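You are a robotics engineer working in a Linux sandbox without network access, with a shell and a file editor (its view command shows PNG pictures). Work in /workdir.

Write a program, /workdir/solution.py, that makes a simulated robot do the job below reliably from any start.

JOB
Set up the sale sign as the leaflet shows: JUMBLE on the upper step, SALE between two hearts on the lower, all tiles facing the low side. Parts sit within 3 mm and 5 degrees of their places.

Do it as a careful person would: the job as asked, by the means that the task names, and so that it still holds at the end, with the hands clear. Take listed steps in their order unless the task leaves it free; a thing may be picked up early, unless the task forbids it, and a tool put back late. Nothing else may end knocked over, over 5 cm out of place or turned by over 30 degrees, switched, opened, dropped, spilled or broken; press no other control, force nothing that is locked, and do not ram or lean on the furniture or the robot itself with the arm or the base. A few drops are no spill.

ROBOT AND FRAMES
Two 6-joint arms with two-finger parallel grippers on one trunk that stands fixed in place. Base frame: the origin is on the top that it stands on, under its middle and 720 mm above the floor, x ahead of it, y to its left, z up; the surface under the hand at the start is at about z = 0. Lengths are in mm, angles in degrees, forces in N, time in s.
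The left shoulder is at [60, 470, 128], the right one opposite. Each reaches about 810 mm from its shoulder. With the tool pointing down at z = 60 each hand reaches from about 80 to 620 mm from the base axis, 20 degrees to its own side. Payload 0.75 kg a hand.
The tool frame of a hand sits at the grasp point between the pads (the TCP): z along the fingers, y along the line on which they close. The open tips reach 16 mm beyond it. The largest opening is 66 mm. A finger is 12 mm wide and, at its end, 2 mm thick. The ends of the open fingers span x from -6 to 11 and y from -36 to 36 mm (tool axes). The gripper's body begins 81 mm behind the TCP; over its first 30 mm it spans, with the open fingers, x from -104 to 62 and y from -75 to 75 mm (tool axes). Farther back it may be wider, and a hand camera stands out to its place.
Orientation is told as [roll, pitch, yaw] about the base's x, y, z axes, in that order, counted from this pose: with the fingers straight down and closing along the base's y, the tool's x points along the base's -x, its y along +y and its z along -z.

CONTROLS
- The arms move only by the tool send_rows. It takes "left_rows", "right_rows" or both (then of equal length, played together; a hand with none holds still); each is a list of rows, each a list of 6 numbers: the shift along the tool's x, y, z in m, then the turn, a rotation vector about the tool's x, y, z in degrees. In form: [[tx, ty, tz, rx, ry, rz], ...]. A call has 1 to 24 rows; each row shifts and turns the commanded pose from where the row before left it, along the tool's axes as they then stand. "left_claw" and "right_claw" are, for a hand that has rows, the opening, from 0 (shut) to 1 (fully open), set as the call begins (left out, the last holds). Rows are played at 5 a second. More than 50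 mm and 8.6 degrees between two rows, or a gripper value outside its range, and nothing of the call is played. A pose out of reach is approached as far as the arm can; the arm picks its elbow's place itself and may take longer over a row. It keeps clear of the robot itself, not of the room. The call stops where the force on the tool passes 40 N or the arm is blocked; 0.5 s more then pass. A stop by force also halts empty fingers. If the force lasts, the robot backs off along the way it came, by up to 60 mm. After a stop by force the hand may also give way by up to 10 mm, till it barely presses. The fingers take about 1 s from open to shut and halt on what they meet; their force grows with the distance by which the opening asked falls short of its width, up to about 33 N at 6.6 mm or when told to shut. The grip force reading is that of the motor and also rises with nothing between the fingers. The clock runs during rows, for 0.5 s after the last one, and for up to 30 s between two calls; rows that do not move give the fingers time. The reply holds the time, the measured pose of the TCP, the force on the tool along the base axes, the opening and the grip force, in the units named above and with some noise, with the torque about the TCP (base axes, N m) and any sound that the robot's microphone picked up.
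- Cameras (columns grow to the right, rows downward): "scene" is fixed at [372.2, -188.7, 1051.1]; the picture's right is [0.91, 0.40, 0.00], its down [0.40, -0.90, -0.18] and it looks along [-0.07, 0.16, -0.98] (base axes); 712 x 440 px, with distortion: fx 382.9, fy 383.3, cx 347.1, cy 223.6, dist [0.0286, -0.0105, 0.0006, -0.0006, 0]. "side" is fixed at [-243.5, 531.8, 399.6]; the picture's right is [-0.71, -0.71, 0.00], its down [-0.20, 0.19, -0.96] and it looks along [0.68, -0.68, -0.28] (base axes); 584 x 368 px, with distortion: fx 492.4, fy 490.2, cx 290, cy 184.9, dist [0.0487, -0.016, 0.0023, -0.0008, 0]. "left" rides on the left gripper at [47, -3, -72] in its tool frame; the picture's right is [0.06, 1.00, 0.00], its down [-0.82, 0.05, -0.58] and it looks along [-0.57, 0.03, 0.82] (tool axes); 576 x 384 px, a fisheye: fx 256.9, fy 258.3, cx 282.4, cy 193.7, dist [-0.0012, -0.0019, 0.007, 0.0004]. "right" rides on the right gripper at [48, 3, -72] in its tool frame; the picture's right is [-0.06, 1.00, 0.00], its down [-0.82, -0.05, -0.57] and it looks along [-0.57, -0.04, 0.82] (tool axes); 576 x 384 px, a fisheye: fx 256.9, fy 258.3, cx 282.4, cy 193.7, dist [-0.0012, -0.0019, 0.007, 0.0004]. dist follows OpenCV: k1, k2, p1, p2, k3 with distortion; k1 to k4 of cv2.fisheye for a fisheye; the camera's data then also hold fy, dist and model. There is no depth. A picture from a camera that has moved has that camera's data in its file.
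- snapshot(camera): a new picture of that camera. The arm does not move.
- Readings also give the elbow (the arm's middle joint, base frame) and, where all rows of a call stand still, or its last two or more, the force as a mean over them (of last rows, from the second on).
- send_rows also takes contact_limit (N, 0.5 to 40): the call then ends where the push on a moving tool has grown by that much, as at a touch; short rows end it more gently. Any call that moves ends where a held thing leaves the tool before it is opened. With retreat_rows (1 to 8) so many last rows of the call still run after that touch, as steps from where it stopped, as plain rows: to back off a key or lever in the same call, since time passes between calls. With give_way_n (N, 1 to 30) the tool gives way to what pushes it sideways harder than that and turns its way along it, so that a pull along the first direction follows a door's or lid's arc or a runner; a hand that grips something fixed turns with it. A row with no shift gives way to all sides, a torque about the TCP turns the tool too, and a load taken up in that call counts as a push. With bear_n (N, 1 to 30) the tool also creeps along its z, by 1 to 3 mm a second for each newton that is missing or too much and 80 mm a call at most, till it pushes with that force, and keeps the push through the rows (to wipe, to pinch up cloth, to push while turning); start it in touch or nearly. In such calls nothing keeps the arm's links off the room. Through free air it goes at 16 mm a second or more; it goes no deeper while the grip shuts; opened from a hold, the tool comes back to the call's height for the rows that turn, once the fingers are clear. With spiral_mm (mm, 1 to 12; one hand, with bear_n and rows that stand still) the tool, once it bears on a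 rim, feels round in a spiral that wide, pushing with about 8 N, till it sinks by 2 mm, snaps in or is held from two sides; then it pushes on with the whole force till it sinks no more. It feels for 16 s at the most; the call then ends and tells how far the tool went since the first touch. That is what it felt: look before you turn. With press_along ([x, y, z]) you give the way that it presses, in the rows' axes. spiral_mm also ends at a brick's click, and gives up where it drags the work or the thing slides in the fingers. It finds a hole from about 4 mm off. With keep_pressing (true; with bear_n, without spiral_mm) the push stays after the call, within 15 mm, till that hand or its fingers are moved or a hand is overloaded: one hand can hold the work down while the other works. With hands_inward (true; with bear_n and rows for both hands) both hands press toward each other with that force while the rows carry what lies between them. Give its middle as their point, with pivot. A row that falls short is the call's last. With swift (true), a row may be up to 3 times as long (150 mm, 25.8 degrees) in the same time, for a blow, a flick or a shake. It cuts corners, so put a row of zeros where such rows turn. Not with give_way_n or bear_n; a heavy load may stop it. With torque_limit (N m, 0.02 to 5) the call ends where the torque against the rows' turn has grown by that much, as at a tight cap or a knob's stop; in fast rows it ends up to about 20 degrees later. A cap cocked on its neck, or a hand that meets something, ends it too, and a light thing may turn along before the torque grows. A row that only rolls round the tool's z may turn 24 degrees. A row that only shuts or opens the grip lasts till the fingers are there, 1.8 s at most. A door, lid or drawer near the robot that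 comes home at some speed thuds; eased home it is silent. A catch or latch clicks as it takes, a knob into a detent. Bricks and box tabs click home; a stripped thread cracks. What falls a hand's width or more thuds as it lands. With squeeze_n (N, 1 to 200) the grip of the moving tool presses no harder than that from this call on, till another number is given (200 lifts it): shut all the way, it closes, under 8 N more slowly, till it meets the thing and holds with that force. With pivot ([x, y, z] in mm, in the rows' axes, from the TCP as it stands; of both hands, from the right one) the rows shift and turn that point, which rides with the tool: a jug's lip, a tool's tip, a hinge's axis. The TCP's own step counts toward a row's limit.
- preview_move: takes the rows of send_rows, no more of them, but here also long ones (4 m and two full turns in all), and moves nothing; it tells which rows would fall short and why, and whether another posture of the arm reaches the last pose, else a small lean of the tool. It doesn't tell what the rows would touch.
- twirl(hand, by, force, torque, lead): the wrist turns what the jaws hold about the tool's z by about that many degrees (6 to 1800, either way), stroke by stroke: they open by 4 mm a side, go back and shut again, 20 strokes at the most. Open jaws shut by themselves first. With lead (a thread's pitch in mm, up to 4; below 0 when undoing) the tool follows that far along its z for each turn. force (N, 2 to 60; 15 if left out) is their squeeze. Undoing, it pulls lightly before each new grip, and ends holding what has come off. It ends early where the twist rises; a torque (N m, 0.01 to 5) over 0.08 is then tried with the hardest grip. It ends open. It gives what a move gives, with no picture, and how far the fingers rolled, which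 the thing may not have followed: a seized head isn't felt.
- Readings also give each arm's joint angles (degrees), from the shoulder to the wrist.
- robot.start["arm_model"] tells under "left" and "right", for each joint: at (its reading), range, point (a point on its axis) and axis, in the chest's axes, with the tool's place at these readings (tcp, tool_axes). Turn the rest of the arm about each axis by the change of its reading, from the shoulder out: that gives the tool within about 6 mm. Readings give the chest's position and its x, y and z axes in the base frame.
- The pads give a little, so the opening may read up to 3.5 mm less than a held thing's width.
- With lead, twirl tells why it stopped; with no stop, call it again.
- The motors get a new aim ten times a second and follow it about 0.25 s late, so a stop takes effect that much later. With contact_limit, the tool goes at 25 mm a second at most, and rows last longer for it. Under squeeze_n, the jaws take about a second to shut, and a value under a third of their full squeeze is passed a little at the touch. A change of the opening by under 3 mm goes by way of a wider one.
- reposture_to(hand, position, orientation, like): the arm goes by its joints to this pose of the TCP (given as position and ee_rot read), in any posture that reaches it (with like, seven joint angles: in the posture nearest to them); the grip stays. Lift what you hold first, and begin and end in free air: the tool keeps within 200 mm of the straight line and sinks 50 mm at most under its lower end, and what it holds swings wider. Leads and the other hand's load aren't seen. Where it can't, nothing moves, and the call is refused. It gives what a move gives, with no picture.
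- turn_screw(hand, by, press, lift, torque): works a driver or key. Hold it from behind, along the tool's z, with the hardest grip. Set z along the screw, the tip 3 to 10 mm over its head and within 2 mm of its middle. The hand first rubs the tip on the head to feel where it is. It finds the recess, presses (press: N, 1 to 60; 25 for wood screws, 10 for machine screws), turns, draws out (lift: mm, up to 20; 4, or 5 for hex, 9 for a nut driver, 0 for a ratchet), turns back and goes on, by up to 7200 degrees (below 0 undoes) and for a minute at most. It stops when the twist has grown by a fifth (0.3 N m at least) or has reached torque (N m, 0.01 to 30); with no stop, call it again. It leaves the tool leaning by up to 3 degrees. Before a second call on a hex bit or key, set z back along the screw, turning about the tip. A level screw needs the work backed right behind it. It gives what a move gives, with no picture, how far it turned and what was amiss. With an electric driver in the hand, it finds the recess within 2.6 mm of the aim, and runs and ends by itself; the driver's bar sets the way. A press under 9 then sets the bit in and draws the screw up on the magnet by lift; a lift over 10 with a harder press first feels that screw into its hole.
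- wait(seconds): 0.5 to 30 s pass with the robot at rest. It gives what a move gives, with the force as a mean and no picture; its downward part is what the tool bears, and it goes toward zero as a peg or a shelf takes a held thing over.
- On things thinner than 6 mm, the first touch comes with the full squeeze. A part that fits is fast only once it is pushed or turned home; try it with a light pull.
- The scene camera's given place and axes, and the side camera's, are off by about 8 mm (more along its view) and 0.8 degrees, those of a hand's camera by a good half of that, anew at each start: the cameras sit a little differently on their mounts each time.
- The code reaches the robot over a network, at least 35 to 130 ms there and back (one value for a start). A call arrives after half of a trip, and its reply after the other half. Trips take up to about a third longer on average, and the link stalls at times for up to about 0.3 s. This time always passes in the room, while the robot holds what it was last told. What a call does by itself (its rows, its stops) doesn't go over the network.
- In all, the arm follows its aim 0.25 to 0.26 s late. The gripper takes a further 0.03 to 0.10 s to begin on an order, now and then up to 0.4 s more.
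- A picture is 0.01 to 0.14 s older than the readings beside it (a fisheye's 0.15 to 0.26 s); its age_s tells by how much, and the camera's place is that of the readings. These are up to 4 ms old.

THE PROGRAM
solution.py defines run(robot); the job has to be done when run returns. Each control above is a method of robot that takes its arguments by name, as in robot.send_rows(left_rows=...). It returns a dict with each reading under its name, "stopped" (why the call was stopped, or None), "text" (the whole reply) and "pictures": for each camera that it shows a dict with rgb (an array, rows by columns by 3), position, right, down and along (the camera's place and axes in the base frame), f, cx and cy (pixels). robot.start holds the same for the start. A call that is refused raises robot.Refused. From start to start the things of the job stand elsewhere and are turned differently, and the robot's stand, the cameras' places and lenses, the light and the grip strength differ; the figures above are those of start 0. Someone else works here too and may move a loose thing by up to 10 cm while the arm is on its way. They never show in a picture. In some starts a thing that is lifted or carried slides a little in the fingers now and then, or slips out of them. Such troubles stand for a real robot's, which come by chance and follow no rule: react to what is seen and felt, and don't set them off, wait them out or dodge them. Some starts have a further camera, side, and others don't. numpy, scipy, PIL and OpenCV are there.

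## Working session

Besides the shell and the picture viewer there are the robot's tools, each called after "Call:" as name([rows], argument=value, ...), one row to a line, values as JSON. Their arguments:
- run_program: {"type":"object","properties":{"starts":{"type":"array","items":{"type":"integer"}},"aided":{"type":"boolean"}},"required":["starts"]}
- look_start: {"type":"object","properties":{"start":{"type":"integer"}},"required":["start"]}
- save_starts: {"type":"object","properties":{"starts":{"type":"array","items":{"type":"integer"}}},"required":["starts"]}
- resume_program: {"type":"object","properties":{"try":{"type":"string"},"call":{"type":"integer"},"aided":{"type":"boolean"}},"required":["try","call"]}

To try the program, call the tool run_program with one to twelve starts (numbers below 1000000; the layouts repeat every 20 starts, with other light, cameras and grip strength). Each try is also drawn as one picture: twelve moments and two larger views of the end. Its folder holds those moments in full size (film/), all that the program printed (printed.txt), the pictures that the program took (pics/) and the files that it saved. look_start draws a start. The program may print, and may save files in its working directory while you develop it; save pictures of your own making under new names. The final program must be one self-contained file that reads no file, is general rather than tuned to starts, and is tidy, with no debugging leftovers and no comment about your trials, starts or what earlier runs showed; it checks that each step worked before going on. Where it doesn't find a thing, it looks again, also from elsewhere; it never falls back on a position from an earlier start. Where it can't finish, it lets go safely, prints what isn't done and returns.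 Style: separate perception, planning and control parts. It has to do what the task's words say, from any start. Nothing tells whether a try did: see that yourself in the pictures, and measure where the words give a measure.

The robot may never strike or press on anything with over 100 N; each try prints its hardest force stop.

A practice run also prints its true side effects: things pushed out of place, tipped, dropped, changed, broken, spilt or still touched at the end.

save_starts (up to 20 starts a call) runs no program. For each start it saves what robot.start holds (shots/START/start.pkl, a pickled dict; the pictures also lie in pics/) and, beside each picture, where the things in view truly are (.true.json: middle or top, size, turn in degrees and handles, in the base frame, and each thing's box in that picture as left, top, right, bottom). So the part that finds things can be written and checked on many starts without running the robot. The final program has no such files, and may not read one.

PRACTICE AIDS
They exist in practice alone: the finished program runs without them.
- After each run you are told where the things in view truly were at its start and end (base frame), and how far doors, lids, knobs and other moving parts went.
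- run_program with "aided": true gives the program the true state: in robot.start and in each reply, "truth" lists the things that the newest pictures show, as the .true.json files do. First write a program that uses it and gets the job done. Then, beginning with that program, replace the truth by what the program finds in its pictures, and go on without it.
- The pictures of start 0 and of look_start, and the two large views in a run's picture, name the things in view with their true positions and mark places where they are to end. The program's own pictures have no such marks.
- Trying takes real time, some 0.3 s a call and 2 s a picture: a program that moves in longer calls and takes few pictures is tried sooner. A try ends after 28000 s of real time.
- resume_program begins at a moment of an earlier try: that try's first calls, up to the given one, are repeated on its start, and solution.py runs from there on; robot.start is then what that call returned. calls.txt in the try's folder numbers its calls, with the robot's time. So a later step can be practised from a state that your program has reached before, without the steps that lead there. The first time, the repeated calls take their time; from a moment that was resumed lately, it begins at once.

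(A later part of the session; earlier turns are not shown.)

View /workdir/m2.png

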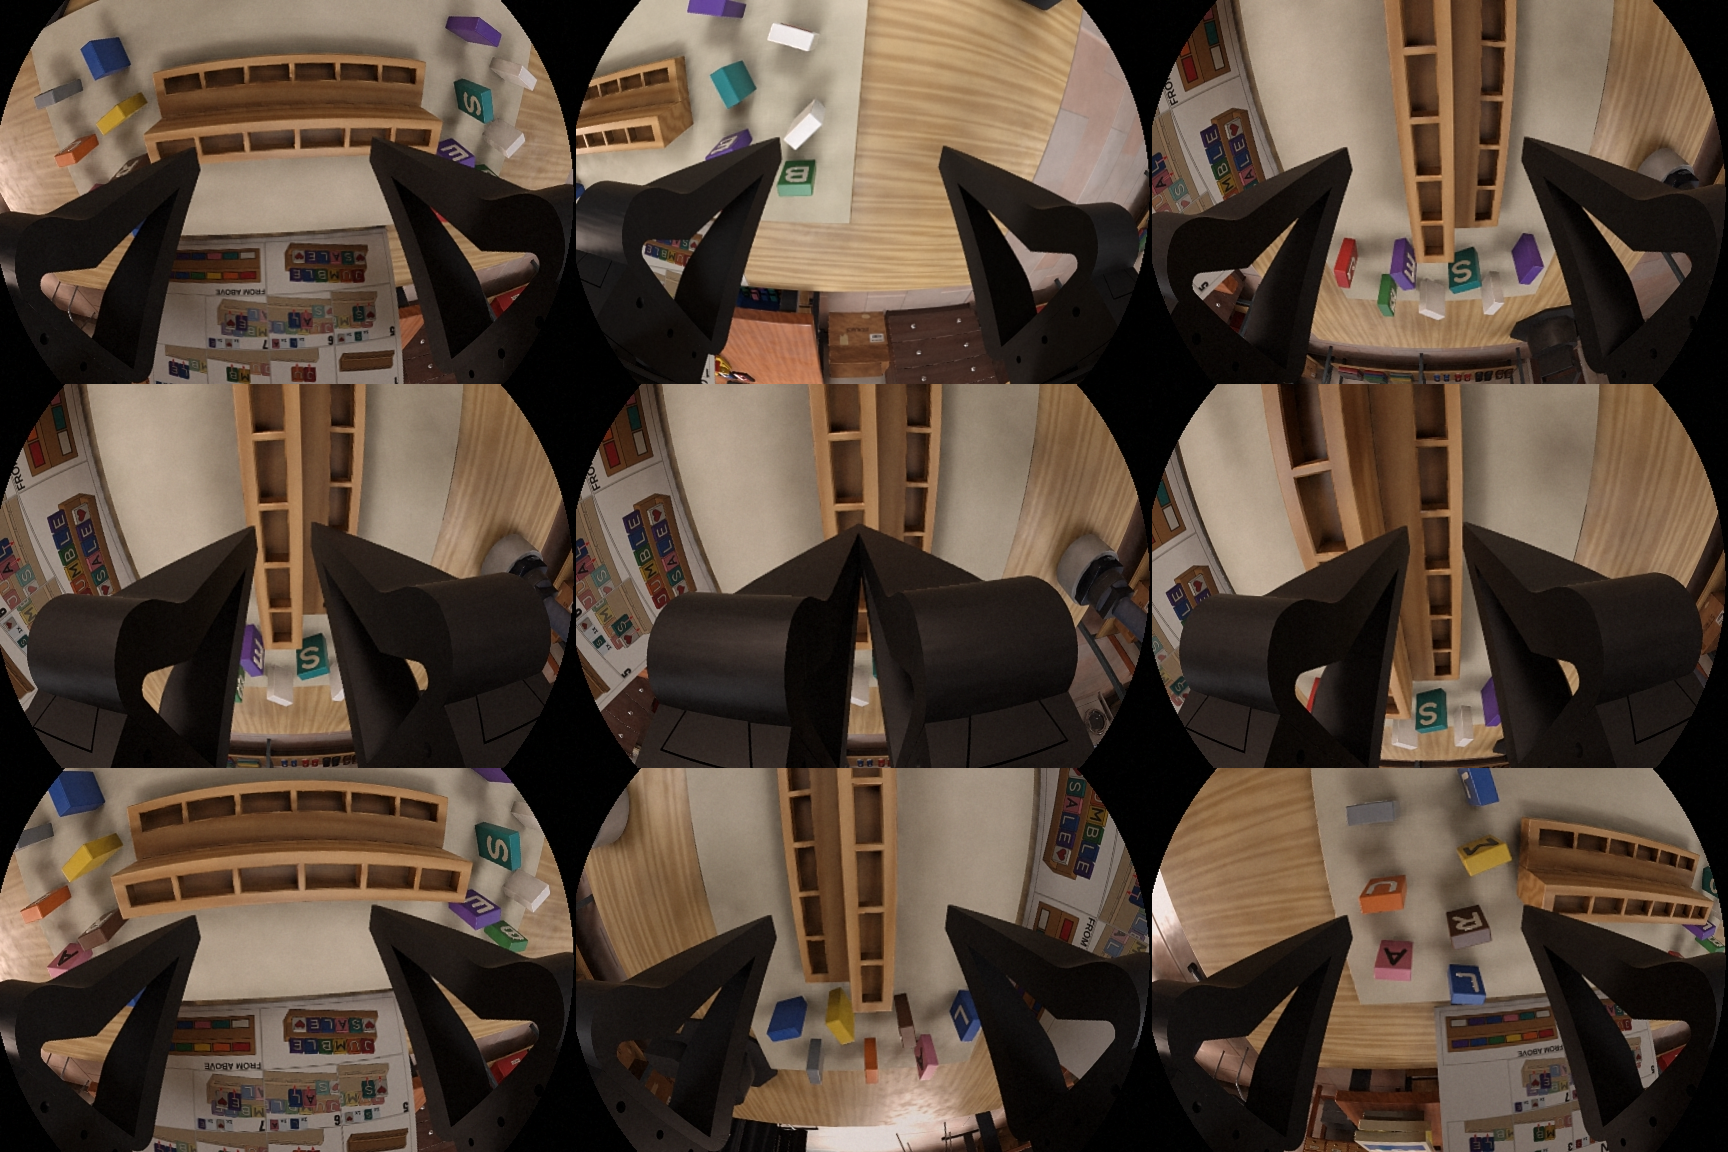

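View /workdir/m1.png

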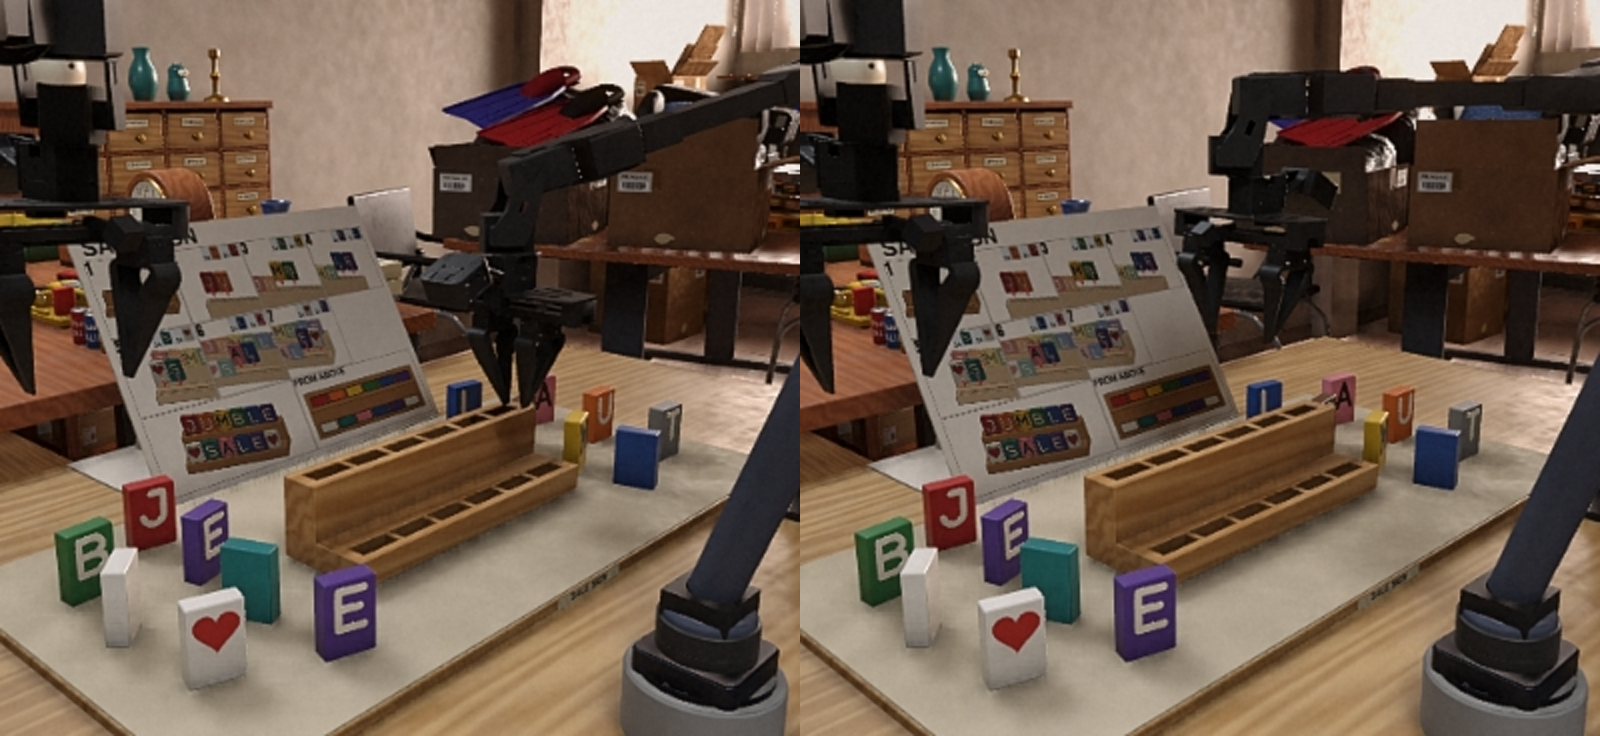

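```bash
mkdir -p /workdir/src; cd /workdir; cat > dev/base.py <<'EOF'
import numpy as np, cv2, pickle, json
from scipy.spatial.transform import Rotation as Rot
R0=np.diag([-1.,1,-1])
def frame(p=(0,0,0),R=np.eye(3)):
    T=np.eye(4); T[:3,:3]=R; T[:3,3]=p; return T
def pose(p,rpy): return frame(p,Rot.from_euler('xyz',rpy,degrees=True).as_matrix()@R0)
def twist(v): return frame(v[:3],Rot.from_rotvec(v[3:],degrees=True).as_matrix())
def untwist(T): return np.r_[T[:3,3],Rot.from_matrix(T[:3,:3]).as_rotvec(degrees=True)]
inv=np.linalg.inv
def app(T,P): return P@T[:3,:3].T+T[:3,3]
class Pic:
    def __init__(s,d):
        s.rgb=d['rgb']; s.img=s.rgb.astype(np.float32); s.d=d
        R=np.array([d['right'],d['down'],d['along']],float).T
        s.T=frame(d['position'],Rot.from_matrix(R).as_matrix())
        s.f=np.array([d['f'],d.get('fy',d['f'])]); s.c=np.array([d['cx'],d['cy']]); s.k=np.array(d['dist']); s.fish=d['model']=='fisheye'
    def proj(s,P):
        k=s.k
        if s.fish:
            r=np.hypot(P[...,0],P[...,1])+1e-9; t=np.arctan2(r,P[...,2]); t2=t*t
            return P[...,:2]*(t*(1+t2*(k[0]+t2*(k[1]+t2*(k[2]+t2*k[3]))))/r)[...,None]*s.f+s.c
        x=P[...,0]/P[...,2]; y=P[...,1]/P[...,2]; r2=x*x+y*y; g=1+r2*(k[0]+r2*(k[1]+r2*k[4]))
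        return np.stack([x*g+2*k[2]*x*y+k[3]*(r2+2*x*x),y*g+k[2]*(r2+2*y*y)+2*k[3]*x*y],-1)*s.f+s.c
def sample(img,uv):
    sh=uv.shape[:-1]; m=uv.reshape(-1,2).astype(np.float32); n=len(m); pad=(-n)%1000
    m=np.vstack([m,np.zeros((pad,2),np.float32)]).reshape(-1,1000,2)
    o=cv2.remap(img,m,None,cv2.INTER_LINEAR,borderValue=0)
    return o.reshape(-1,*img.shape[2:])[:n].reshape(*sh,*img.shape[2:])
def draw(pic,Tco,segs,sc=2,col=(0,255,0),im=None):
    if im is None: im=cv2.resize(pic.rgb[...,::-1],None,fx=sc,fy=sc,interpolation=cv2.INTER_CUBIC)
    for a,b in segs:
        P=np.linspace(a,b,20); uv=(pic.proj(app(Tco,P))+.5)*sc-.5
        cv2.polylines(im,[np.round(uv*16).astype(np.int32)],False,col,1,cv2.LINE_AA,4)
    return im
EOF
cat > dev/fit0.py <<'EOF'
import sys; sys.path.insert(0,'/workdir/dev')
from base import *
L=pickle.load(open('/workdir/runs/003_start0/log.pkl','rb'))
pics=[Pic(e['r']['pictures'][e['cam']]) for e in L if e['kind']=='snap' and e['cam'] in('left','right')]
D=dict(pitch=49,pw=45,pd=21,xu=30,xl=-30,zl=42,xs=12.5)
def rect(x0,x1,y0,y1,z):
    c=[(x0,y0,z),(x1,y0,z),(x1,y1,z),(x0,y1,z)]; return [(np.array(c[i],float),np.array(c[(i+1)%4],float)) for i in range(4)]
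def segs(D):
    s=rect(D['xs'],47.5,-154,154,90)+rect(-47.5,D['xs'],-154,154,D['zl'])
    for x,z in((D['xu'],90),(D['xl'],D['zl'])):
        for i in range(6):
            y=(i-2.5)*D['pitch']; s+=rect(x-D['pd']/2,x+D['pd']/2,y-D['pw']/2,y+D['pw']/2,z)
    return s
S=frame([317,-110,0])
if __name__=='__main__':
    ims=[draw(p,inv(p.T)@S,segs(D))[:560] for p in [pics[0],pics[2],pics[6],pics[7]]]
    cv2.imwrite('/workdir/m1.png',np.vstack([np.hstack([i[:,150:1000] for i in ims[:2]]),np.hstack([i[:,150:1000] for i in ims[2:]])]))
EOF
python3 dev/fit0.py
```

```text
(no output)
```

View /workdir/m1.png

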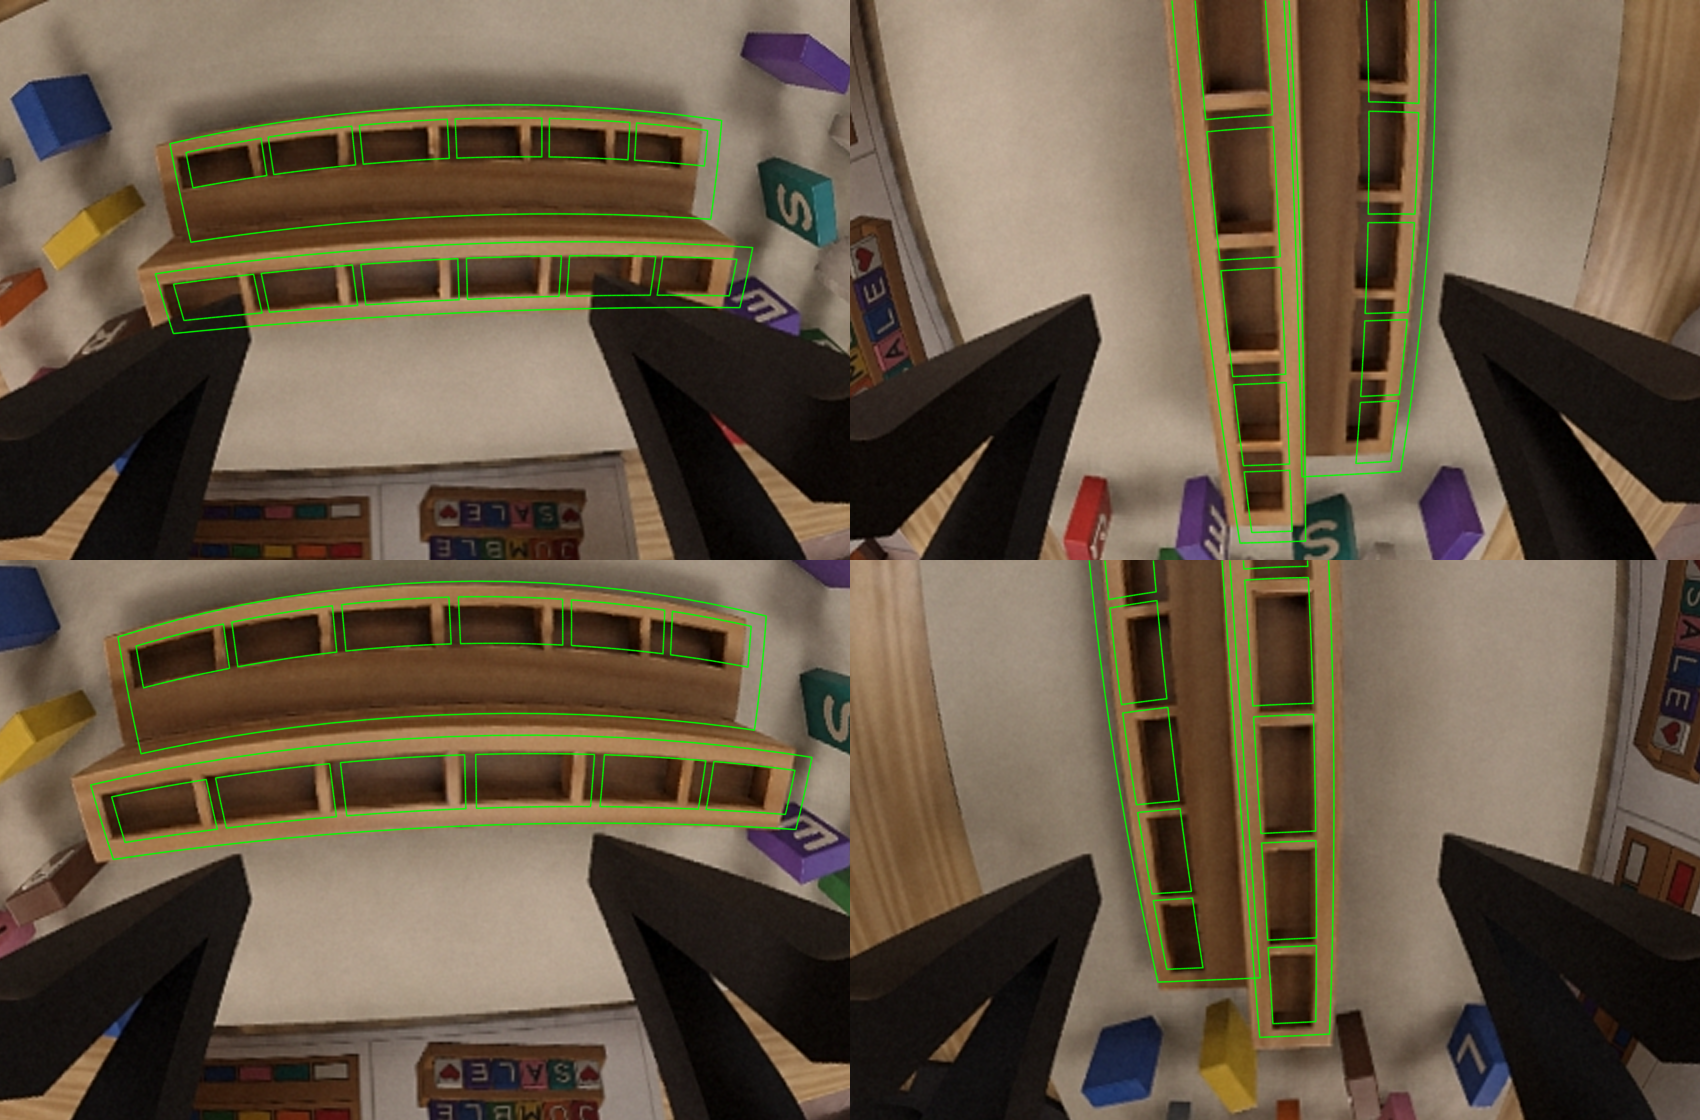

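```bash
cd /workdir; cat > dev/fit1.py <<'EOF'
import sys; sys.path.insert(0,'/workdir/dev')
from base import *
from fit0 import pics,segs,S
from scipy.optimize import least_squares
names=['pitch','pw','pd','xu','xl','zl','xs','hl','xf','xb','pwl','pdl']
D0=dict(pitch=49,pw=44,pd=20,xu=30,xl=-30,zl=42,xs=12.5,hl=154,xf=-47.5,xb=47.5,pwl=44,pdl=20)
def model(D):
    P=[];N=[];Tn=[];K=[]
    def add(a,b,n,cnt,k):
        for t in (np.arange(cnt)+1)/(cnt+1):
            P.append(np.array(a)*(1-t)+np.array(b)*t); N.append(n); Tn.append((np.array(b)-a)/np.linalg.norm(np.array(b)-a)); K.append(k)
    for x,z,pw,pd in((D['xu'],90,D['pw'],D['pd']),(D['xl'],D['zl'],D['pwl'],D['pdl'])):
        for i in range(6):
            y=(i-2.5)*D['pitch']
            for s in(-1,1):
                add((x+s*pd/2,y-pw/2,z),(x+s*pd/2,y+pw/2,z),(s,0,0),6,0)
                add((x-pd/2,y+s*pw/2,z),(x+pd/2,y+s*pw/2,z),(0,s,0),4,0)
    h=D['hl']
    add((D['xb'],-h,90),(D['xb'],h,90),(-1,0,0),40,1); add((D['xs'],-h,90),(D['xs'],h,90),(1,0,0),40,0); add((D['xf'],-h,D['zl']),(D['xf'],h,D['zl']),(1,0,0),40,1)
    for s in(-1,1):
        add((D['xs'],s*h,90),(D['xb'],s*h,90),(0,-s,0),6,1); add((D['xf'],s*h,D['zl']),(0,s*h,D['zl']),(0,-s,0),8,1)
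    return np.array(P,float),np.array(N,float),np.array(Tn,float),np.array(K)
def visible(P,C):
    t=np.linspace(0.002,1,200)[:,None,None]; Q=P+(C-P)*t
    return ~((Q[...,0]>13.5)&(Q[...,0]<47)&(abs(Q[...,1])<154)&(Q[...,2]<89)).any(0)
def free_mask(p):
    v=cv2.GaussianBlur(p.img,(0,0),1); dark=((v.max(2)<70)&(v[...,0]-v[...,2]<0.33*v[...,0]+3)).astype(np.uint8)
    dark=cv2.morphologyEx(dark,cv2.MORPH_OPEN,np.ones((5,5)))
    m=1-cv2.dilate(dark,np.ones((9,9))); m[:3]=0; return m.astype(np.float32)
def coarse(p,Tco):
    P,N,Tn,K=model(D0); ok=visible(P,inv(Tco)[:3,3])&(K==0); P=P[ok][::2];N=N[ok][::2]
    g=np.log(cv2.GaussianBlur(p.img[...,0],(0,0),1.2)+8); m=free_mask(p); rng=np.random.default_rng(0)
    mu=np.zeros(6); sd=np.array([5,5,5,2.5,2.5,2.5]); X=mu+sd*rng.normal(size=(3000,6))
    for it in range(8):
        R=Rot.from_rotvec(X[:,3:],degrees=True).as_matrix()
        def at(Q): return p.proj(np.einsum('nij,pj->npi',R,app(Tco,Q))+X[:,None,:3])
        a=at(P+2.5*N); b=at(P-4*N)
        sc=(np.tanh((sample(g,a)-sample(g,b))*2)*sample(m,a)*sample(m,b)).sum(1)
        top=X[np.argsort(-sc)[:40]]; C=np.cov(top.T)
        X=np.vstack([top[:5],top[rng.integers(0,15,600)]+rng.multivariate_normal(np.zeros(6),C*0.4,600)])
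    return twist(top[0])@Tco
def measure(p,Tco,D,reach):
    P,N,Tn,K=model(D); uv=p.proj(app(Tco,P)); t=p.proj(app(Tco,P+Tn))-uv; t/=np.linalg.norm(t,axis=1)[:,None]; n=t[:,::-1]*[1,-1]
    n*=np.sign(((p.proj(app(Tco,P+N))-uv)*n).sum(1))[:,None]
    s=np.arange(-reach-1,reach+1.01,.5)
    pr=np.mean([sample(p.img,uv[:,None]+s[None,:,None]*n[:,None]+k*t[:,None]) for k in(-1,0,1)],0)
    g=pr[:,3:]-pr[:,:-3]; sm=(s[3:]+s[:-3])/2
    st=np.where(K[:,None]==0,g.sum(2)/1.73,np.linalg.norm(g,axis=2))
    i=np.clip(np.argmax(st*np.exp(-.5*(sm/reach)**2),1),1,len(sm)-2); r=np.arange(len(i))
    a,b,c=st[r,i-1],st[r,i],st[r,i+1]; off=sm[i]+.5*np.clip(.5*(a-c)/(a-2*b+c-1e-6),-1,1)
    ok=(b>8)&(b>=a)&(b>=c)&visible(P,inv(Tco)[:3,3])&(sample(free_mask(p),uv)>.99)
    return ok,uv+off[:,None]*n,n
if __name__=='__main__':
    ps=[pics[i] for i in(0,2,3,5,6,7,8,1)]
    Ts=[coarse(p,inv(p.T)@S) for p in ps]; D=dict(D0)
    for it,reach in enumerate([4,3,3,2,2]):
        M=[measure(p,T,D,reach) for p,T in zip(ps,Ts)]
        def res(x):
            Dn=dict(zip(names,x[:len(names)])); P=model(Dn)[0]; o=[[(Dn['hl']-154)*50,(Dn['xb']+Dn['xf'])*50]]
            for j,(p,T,(ok,q,n)) in enumerate(zip(ps,Ts,M)):
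                o.append(((p.proj(app(twist(x[len(names)+6*j:][:6])@T,P[ok]))-q[ok])*n[ok]).sum(1))
            return np.concatenate(o)
        r=least_squares(res,np.r_[[D[k] for k in names],np.zeros(6*len(ps))],loss='cauchy',f_scale=.5,max_nfev=15)
        D=dict(zip(names,r.x)); Ts=[twist(r.x[len(names)+6*j:][:6])@T for j,T in enumerate(Ts)]
        print({k:round(float(v),2) for k,v in D.items()},np.median(abs(r.fun)))
    for p,T in zip(ps,Ts):
        W=S@inv(T); print(np.round(W[:3,3]-p.T[:3,3],1),np.round(Rot.from_matrix(W[:3,:3]@p.T[:3,:3].T).as_rotvec(degrees=True),2))
    im=[draw(ps[j],Ts[j],segs(D),sc=4) for j in(3,5)]
    raw=cv2.resize(ps[3].rgb[...,::-1],None,fx=4,fy=4,interpolation=cv2.INTER_CUBIC)
    cv2.imwrite('/workdir/m1.png',np.hstack([raw[:800,400:1400],im[0][:800,400:1400]]))
EOF
python3 dev/fit1.py
```

```text
{'pitch': 48.02, 'pw': 42.86, 'pd': 19.82, 'xu': 27.47, 'xl': -28.21, 'zl': 38.9, 'xs': 7.85, 'hl': 154.0, 'xf': -46.61, 'xb': 46.61, 'pwl': 42.99, 'pdl': 18.84} 0.19004841027130343
{'pitch': 47.99, 'pw': 42.79, 'pd': 19.86, 'xu': 27.1, 'xl': -28.41, 'zl': 38.75, 'xs': 7.43, 'hl': 154.0, 'xf': -46.78, 'xb': 46.78, 'pwl': 42.9, 'pdl': 18.8} 0.17171097621026946
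{'pitch': 47.99, 'pw': 42.78, 'pd': 19.88, 'xu': 27.08, 'xl': -28.4, 'zl': 38.7, 'xs': 7.38, 'hl': 154.0, 'xf': -46.77, 'xb': 46.77, 'pwl': 42.9, 'pdl': 18.8} 0.1717078580781694
{'pitch': 47.98, 'pw': 42.77, 'pd': 19.89, 'xu': 27.09, 'xl': -28.41, 'zl': 38.7, 'xs': 7.36, 'hl': 154.0, 'xf': -46.77, 'xb': 46.77, 'pwl': 42.88, 'pdl': 18.77} 0.16449761226126175
{'pitch': 47.99, 'pw': 42.77, 'pd': 19.91, 'xu': 27.09, 'xl': -28.4, 'zl': 38.67, 'xs': 7.36, 'hl': 154.0, 'xf': -46.77, 'xb': 46.77, 'pwl': 42.88, 'pdl': 18.78} 0.1648953751410609
[-4.9  0.2 -1.7] [ 1.73 -0.78  0.92]
[-6.   4.  -1.4] [ 1.51 -0.92  0.82]
[-6.   4.  -1.4] [ 1.4  -1.02  0.82]
[-6.   4.  -3.3] [ 1.46 -1.1   0.6 ]
[-4.7 -0.4 -1.2] [ 1.83 -1.08  0.87]
[-9.4 -3.   1.2] [ 1.96 -1.49  0.98]
[-5.3 -0.8 -2.1] [ 1.43 -1.87  0.78]
[-1.6 -2.3  4.8] [ 3.37 -1.72  1.29]
```

View /workdir/m1.png

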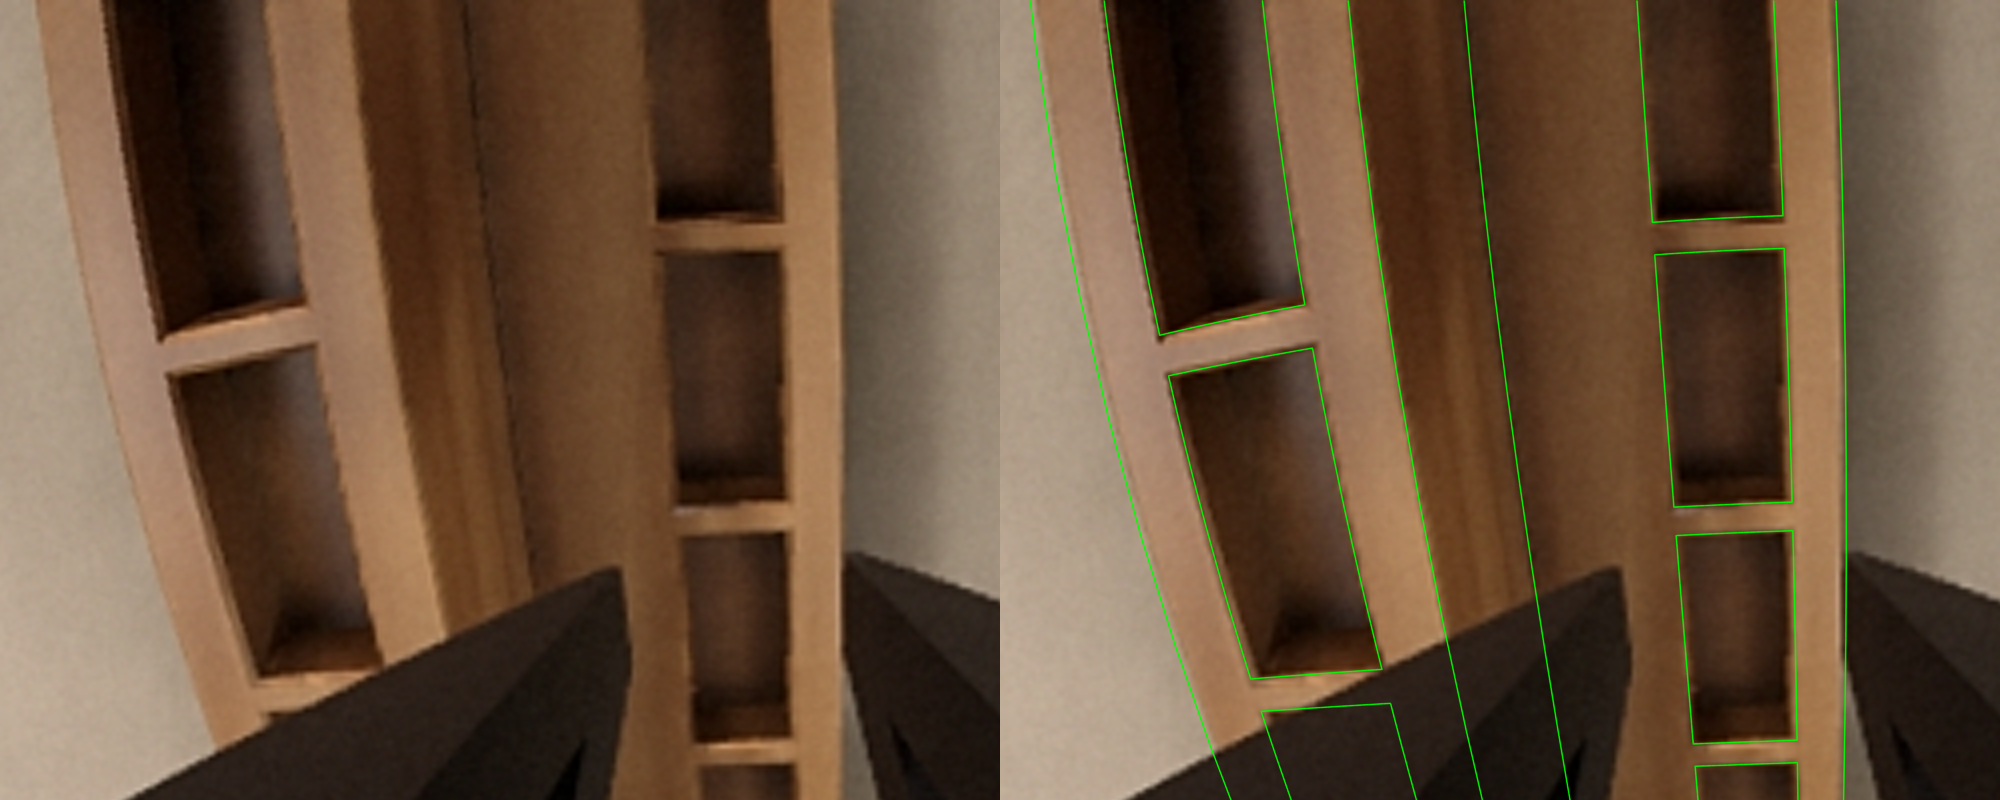

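```bash
cd /workdir
cat >> dev/base.py <<'EOF'
def rz(a): c,s=np.cos(np.radians(a)),np.sin(np.radians(a)); return np.array([[c,-s,0],[s,c,0],[0,0,1]])
def ry(a): c,s=np.cos(np.radians(a)),np.sin(np.radians(a)); return np.array([[c,0,s],[0,1,0],[-s,0,c]])
def rx(a): c,s=np.cos(np.radians(a)),np.sin(np.radians(a)); return np.array([[1,0,0],[0,c,-s],[0,s,c]])
UP=np.array([59.6,0,300.]); L2=300.; L3=199.7
def fk(h,q,links=False):
    s=1 if h=='right' else -1; S=np.array([60,-470*s,128.])
    A=rz(s*q[0]); E=S+A@ry(q[1])@UP; B=A@ry(q[1]+q[2]); W=E+B[:,2]*L2; R=B@rz(s*q[3])@ry(q[4])@rz(s*q[5])
    return frame(W+R[:,2]*L3,R)
def ik(h,T):
    s=1 if h=='right' else -1; S=np.array([60,-470*s,128.]); w=T[:3,3]-T[:3,2]*L3-S
    d=np.linalg.norm(w); L1=np.linalg.norm(UP)
    if d>=L1+L2: return None
    q1=np.degrees(np.arctan2(w[1],w[0])); a=np.degrees(np.arccos(w[2]/d)); al=np.degrees(np.arccos((L1**2+d*d-L2**2)/(2*L1*d))); be=np.degrees(np.arccos((L2**2+d*d-L1**2)/(2*L2*d)))
    q2=a-al-np.degrees(np.arctan2(UP[0],UP[2])); M=(rz(q1)@ry(a+be)).T@T[:3,:3]
    e=Rot.from_matrix(M).as_euler('ZYZ',degrees=True)
    return np.array([s*q1,q2,a+be-q2,s*e[0],e[1],s*e[2]])
def rows_to(A,B,step=30,ang=7):
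    d=np.linalg.norm(B[:3,3]-A[:3,3]); rv=Rot.from_matrix(A[:3,:3].T@B[:3,:3]).as_rotvec(degrees=True)
    n=max(1,int(np.ceil(max(d/step,np.linalg.norm(rv)/ang))))
    out=[]; R=A[:3,:3]
    for i in range(n):
        out.append(list(R.T@(B[:3,3]-A[:3,3])/n/1000)+list(rv/n))
        R=R@Rot.from_rotvec(rv/n,degrees=True).as_matrix()
    return [[float(v) for v in r] for r in out]
def joint_rows(h,qa,qb):
    n=1
    while True:
        Ts=[fk(h,qa+(qb-qa)*k/n) for k in range(n+1)]; st=np.array([untwist(inv(a)@b) for a,b in zip(Ts,Ts[1:])])
        if np.linalg.norm(st[:,:3],axis=1).max()<35 and np.linalg.norm(st[:,3:],axis=1).max()<8.3: return (st*[.001,.001,.001,1,1,1]).tolist()
        n+=1
EOF
cat > solution.py <<'EOF'
import sys; sys.path.insert(0,'/workdir/dev')
from base import *
LOG=[]
def run(robot):
    s=robot.start; rng=np.random.default_rng(int(s['left_position'][0]*10))
    cmd={h:ik(h,pose(s[h+'_position'],s[h+'_ee_rot'])) for h in ('left','right')}
    st=[t for t in s['truth'] if 'stand' in t['name']][0]['centre']
    def goq(h,q,**kw):
        rows=joint_rows(h,cmd[h],q)+[[0]*6]*2
        while rows:
            r=robot.send_rows(**{h+'_rows':rows[:24]},**kw); rows=rows[24:]
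        cmd[h]=q; LOG.append(dict(kind='move',hand=h,cmd=q,r=r))
        if r['stopped']: print('STOP',r['stopped'])
        return r
    def ok(q): return q is not None and q[2]>35 and abs(q[5])<170 and q[4]<122 and abs(q[3])<70
    def snap(c):
        r=robot.snapshot(camera=c); LOG.append(dict(kind='snap',cam=c,r=r)); return r
    LOG.append(dict(kind='start',r=s))
    goq('left',ik('left',pose([300,330,260],[0,0,-30])))
    goq('right',ik('right',pose([420,-560,300],[0,0,0]))); snap('scene')
    for h,sg in(('right',-1),('left',1)):
        gy=st[1]+sg*260; gx=st[0]+45
        for dx,dy,z,yaw,tilt in[(0,0,240,0,0),(-70,0,200,0,0),(0,40*sg,230,-90*sg,0),(0,40*sg,230,90*sg,0),(60,30*sg,220,0,-20),(0,30*sg,200,150*sg,0)]:
            T=frame([gx+dx,gy+dy,z],rz(yaw)@R0@ry(tilt)); q=ik(h,T)
            if ok(q): goq(h,q); snap(h)
        n=0
        while n<(20 if h=='right' else 12):
            yaw=rng.choice([90,-90,0,45,-45])+rng.normal()*10; R=rz(yaw)@R0@ry(rng.uniform(-22,22))@rx(rng.normal()*5)
            p=np.array([st[0]+rng.uniform(-60,40),st[1]+rng.uniform(-120,200),rng.uniform(150,240)])
            q=ik(h,frame(p,R))
            if not ok(q): continue
            c=p+R@[47,0,-72]; d=R@[-.3,0,.95]; hit=c+d*(70-c[2])/d[2]
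            if abs(hit[0]-st[0])>70 or abs(hit[1]-st[1])>150: continue
            n+=1; goq(h,q,**{h+'_claw':1.0}); snap(h)
            if n%4==0:
                goq(h,q+rng.choice([-1,1],6)*1.5); goq(h,q); snap(h)
        goq(h,ik(h,pose([300,330*sg,260],[0,0,0])))
    pickle.dump(LOG,open('log.pkl','wb'))
EOF
python3 -c "
import sys; sys.path.insert(0,'dev')
from base import *
for s in range(4):
  st=pickle.load(open(f'shots/{s}/start.pkl','rb'))
  for h in('left','right'):
    m=st['arm_model'][h]; q=np.delete(m['at'],2); T=fk(h,q); print(np.round(T[:3,3]-st['chest position']-m['tcp'],2), np.round(ik(h,pose(st[h+'_position'],st[h+'_ee_rot']))-q,2))
"
```

```text
[-0.15 -0.18 -0.25] [ 0.03  0.04 -0.03 -0.05  0.01  0.04]
[-0.12 -0.05 -0.23] [ 0.   -0.07  0.14 -0.04 -0.12  0.03]
[-0.    0.05 -0.05] [ 0.03  0.05 -0.04 -0.03 -0.02  0.02]
[ 0.    0.11 -0.11] [ 0.01  0.01 -0.03 -0.07  0.04  0.03]
[ 0.04 -0.11  0.03] [ 0.02  0.    0.   -0.05 -0.03  0.04]
[ 0.05 -0.1  -0.01] [ 0.   -0.09  0.08  0.01 -0.04  0.11]
[-0.06  0.17 -0.09] [-0.01  0.04 -0.05  0.02 -0.01  0.  ]
[ 0.03  0.22 -0.07] [ 0.   -0.04  0.07 -0.06 -0.03  0.07]
```

Call:
run_program(starts=[4,7,6], aided=true)

```text
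start 4: the program ran to its end; ended at 176 s after 116 calls; force stops 0; side effects: none; picture: runs/004_start4/film.png
truly, at the start (base frame, mm): red letter tile middle [525.0, 108.0, 42.0], turned -99.0 degrees; orange letter tile middle [413.0, -419.0, 42.0], turned 87.0 degrees; yellow letter tile middle [368.0, -313.0, 42.0], turned -3.0 degrees; green letter tile middle [480.0, 195.0, 42.0], turned -86.0 degrees; blue letter tile middle [275.0, -313.0, 42.0], turned 152.0 degrees; purple letter tile middle [270.0, 108.0, 42.0], turned -106.0 degrees; heart tile middle [310.0, 195.0, 42.0], turned -108.0 degrees; teal letter tile middle [355.0, 108.0, 42.0], turned -78.0 degrees; pink letter tile middle [480.0, -415.0, 42.0], turned -99.0 degrees; blue letter tile middle [513.0, -316.0, 42.0], turned -36.0 degrees; purple letter tile middle [440.0, 108.0, 42.0], turned -72.0 degrees; heart tile middle [385.0, 214.0, 42.0], turned 74.0 degrees; stepped sign stand middle [367.0, -110.0, 51.0], turned -90.0 degrees; cream job board middle [395.0, -110.0, 6.0], turned -90.0 degrees; brown letter tile middle [440.0, -328.0, 42.0], turned -78.0 degrees; grey letter tile middle [310.0, -415.0, 42.0], turned -91.0 degrees
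truly, at the end (base frame, mm): red letter tile middle [525.0, 108.0, 42.0], turned -99.0 degrees; orange letter tile middle [413.0, -419.0, 42.0], turned 87.0 degrees; yellow letter tile middle [368.0, -313.0, 42.0], turned -3.0 degrees; green letter tile middle [480.0, 195.0, 42.0], turned -86.0 degrees; blue letter tile middle [275.0, -313.0, 42.0], turned 152.0 degrees; purple letter tile middle [270.0, 108.0, 42.0], turned -106.0 degrees; heart tile middle [310.0, 195.0, 42.0], turned -108.0 degrees; teal letter tile middle [355.0, 108.0, 42.0], turned -78.0 degrees; pink letter tile middle [480.0, -415.0, 42.0], turned -99.0 degrees; blue letter tile middle [513.0, -316.0, 42.0], turned -36.0 degrees; purple letter tile middle [440.0, 108.0, 42.0], turned -72.0 degrees; heart tile middle [385.0, 214.0, 42.0], turned 74.0 degrees; grey letter tile middle [310.0, -415.0, 42.0], turned -91.0 degrees; brown letter tile middle [440.0, -328.0, 42.0], turned -78.0 degrees; stepped sign stand middle [367.0, -110.0, 51.0], turned -90.0 degrees; cream job board middle [395.0, -110.0, 6.0], turned -90.0 degrees

start 7: the program ran to its end; ended at 167 s after 116 calls; force stops 0; side effects: none; picture: runs/004_start7/film.png
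truly, at the start (base frame, mm): red letter tile middle [507.0, 96.0, 42.0], turned -152.0 degrees; orange letter tile middle [395.0, -415.0, 42.0], turned -88.0 degrees; yellow letter tile middle [355.0, -328.0, 42.0], turned -95.0 degrees; green letter tile middle [464.0, 181.0, 42.0], turned 55.0 degrees; blue letter tile middle [270.0, -328.0, 42.0], turned -85.0 degrees; purple letter tile middle [270.0, 108.0, 42.0], turned -106.0 degrees; heart tile middle [310.0, 195.0, 42.0], turned -108.0 degrees; teal letter tile middle [355.0, 108.0, 42.0], turned -78.0 degrees; pink letter tile middle [480.0, -415.0, 42.0], turned -99.0 degrees; blue letter tile middle [505.0, -319.0, 42.0], turned 84.0 degrees; purple letter tile middle [440.0, 108.0, 42.0], turned -72.0 degrees; heart tile middle [395.0, 195.0, 42.0], turned -91.0 degrees; stepped sign stand middle [367.0, -110.0, 51.0], turned -90.0 degrees; cream job board middle [395.0, -110.0, 6.0], turned -90.0 degrees; brown letter tile middle [440.0, -328.0, 42.0], turned -78.0 degrees; grey letter tile middle [310.0, -415.0, 42.0], turned -91.0 degrees
truly, at the end (base frame, mm): red letter tile middle [507.0, 96.0, 42.0], turned -152.0 degrees; orange letter tile middle [395.0, -415.0, 42.0], turned -88.0 degrees; yellow letter tile middle [355.0, -328.0, 42.0], turned -95.0 degrees; green letter tile middle [464.0, 181.0, 42.0], turned 55.0 degrees; blue letter tile middle [270.0, -328.0, 42.0], turned -85.0 degrees; purple letter tile middle [270.0, 108.0, 42.0], turned -106.0 degrees; heart tile middle [310.0, 195.0, 42.0], turned -108.0 degrees; teal letter tile middle [355.0, 108.0, 42.0], turned -78.0 degrees; pink letter tile middle [480.0, -415.0, 42.0], turned -99.0 degrees; blue letter tile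 middle [505.0, -319.0, 42.0], turned 84.0 degrees; purple letter tile middle [440.0, 108.0, 42.0], turned -72.0 degrees; heart tile middle [395.0, 195.0, 42.0], turned -91.0 degrees; grey letter tile middle [310.0, -415.0, 42.0], turned -91.0 degrees; brown letter tile middle [440.0, -328.0, 42.0], turned -78.0 degrees; stepped sign stand middle [367.0, -110.0, 51.0], turned -90.0 degrees; cream job board middle [395.0, -110.0, 6.0], turned -90.0 degrees

start 6: the program ran to its end; ended at 173 s after 116 calls; force stops 0; side effects: none; picture: runs/004_start6/film.png
truly, at the start (base frame, mm): red letter tile middle [535.0, 104.0, 42.0], turned -67.0 degrees; orange letter tile middle [410.0, -413.0, 42.0], turned 57.0 degrees; yellow letter tile middle [355.0, -328.0, 42.0], turned -95.0 degrees; green letter tile middle [480.0, 195.0, 42.0], turned -86.0 degrees; blue letter tile middle [280.0, -346.0, 42.0], turned -39.0 degrees; purple letter tile middle [270.0, 108.0, 42.0], turned -106.0 degrees; heart tile middle [326.0, 194.0, 42.0], turned -70.0 degrees; teal letter tile middle [355.0, 108.0, 42.0], turned -78.0 degrees; pink letter tile middle [480.0, -415.0, 42.0], turned -99.0 degrees; blue letter tile middle [525.0, -328.0, 42.0], turned -100.0 degrees; purple letter tile middle [440.0, 108.0, 42.0], turned -72.0 degrees; heart tile middle [395.0, 195.0, 42.0], turned -91.0 degrees; stepped sign stand middle [367.0, -110.0, 51.0], turned -90.0 degrees; cream job board middle [395.0, -110.0, 6.0], turned -90.0 degrees; brown letter tile middle [440.0, -328.0, 42.0], turned -78.0 degrees; grey letter tile middle [310.0, -415.0, 42.0], turned -91.0 degrees
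truly, at the end (base frame, mm): red letter tile middle [535.0, 104.0, 42.0], turned -67.0 degrees; orange letter tile middle [410.0, -413.0, 42.0], turned 57.0 degrees; yellow letter tile middle [355.0, -328.0, 42.0], turned -95.0 degrees; green letter tile middle [480.0, 195.0, 42.0], turned -86.0 degrees; blue letter tile middle [280.0, -346.0, 42.0], turned -39.0 degrees; purple letter tile middle [270.0, 108.0, 42.0], turned -106.0 degrees; heart tile middle [326.0, 194.0, 42.0], turned -70.0 degrees; teal letter tile middle [355.0, 108.0, 42.0], turned -78.0 degrees; pink letter tile middle [480.0, -415.0, 42.0], turned -99.0 degrees; blue letter tile middle [525.0, -328.0, 42.0], turned -100.0 degrees; purple letter tile middle [440.0, 108.0, 42.0], turned -72.0 degrees; heart tile middle [395.0, 195.0, 42.0], turned -91.0 degrees; grey letter tile middle [310.0, -415.0, 42.0], turned -91.0 degrees; brown letter tile middle [440.0, -328.0, 42.0], turned -78.0 degrees; stepped sign stand middle [367.0, -110.0, 51.0], turned -90.0 degrees; cream job board middle [395.0, -110.0, 6.0], turned -90.0 degrees
```

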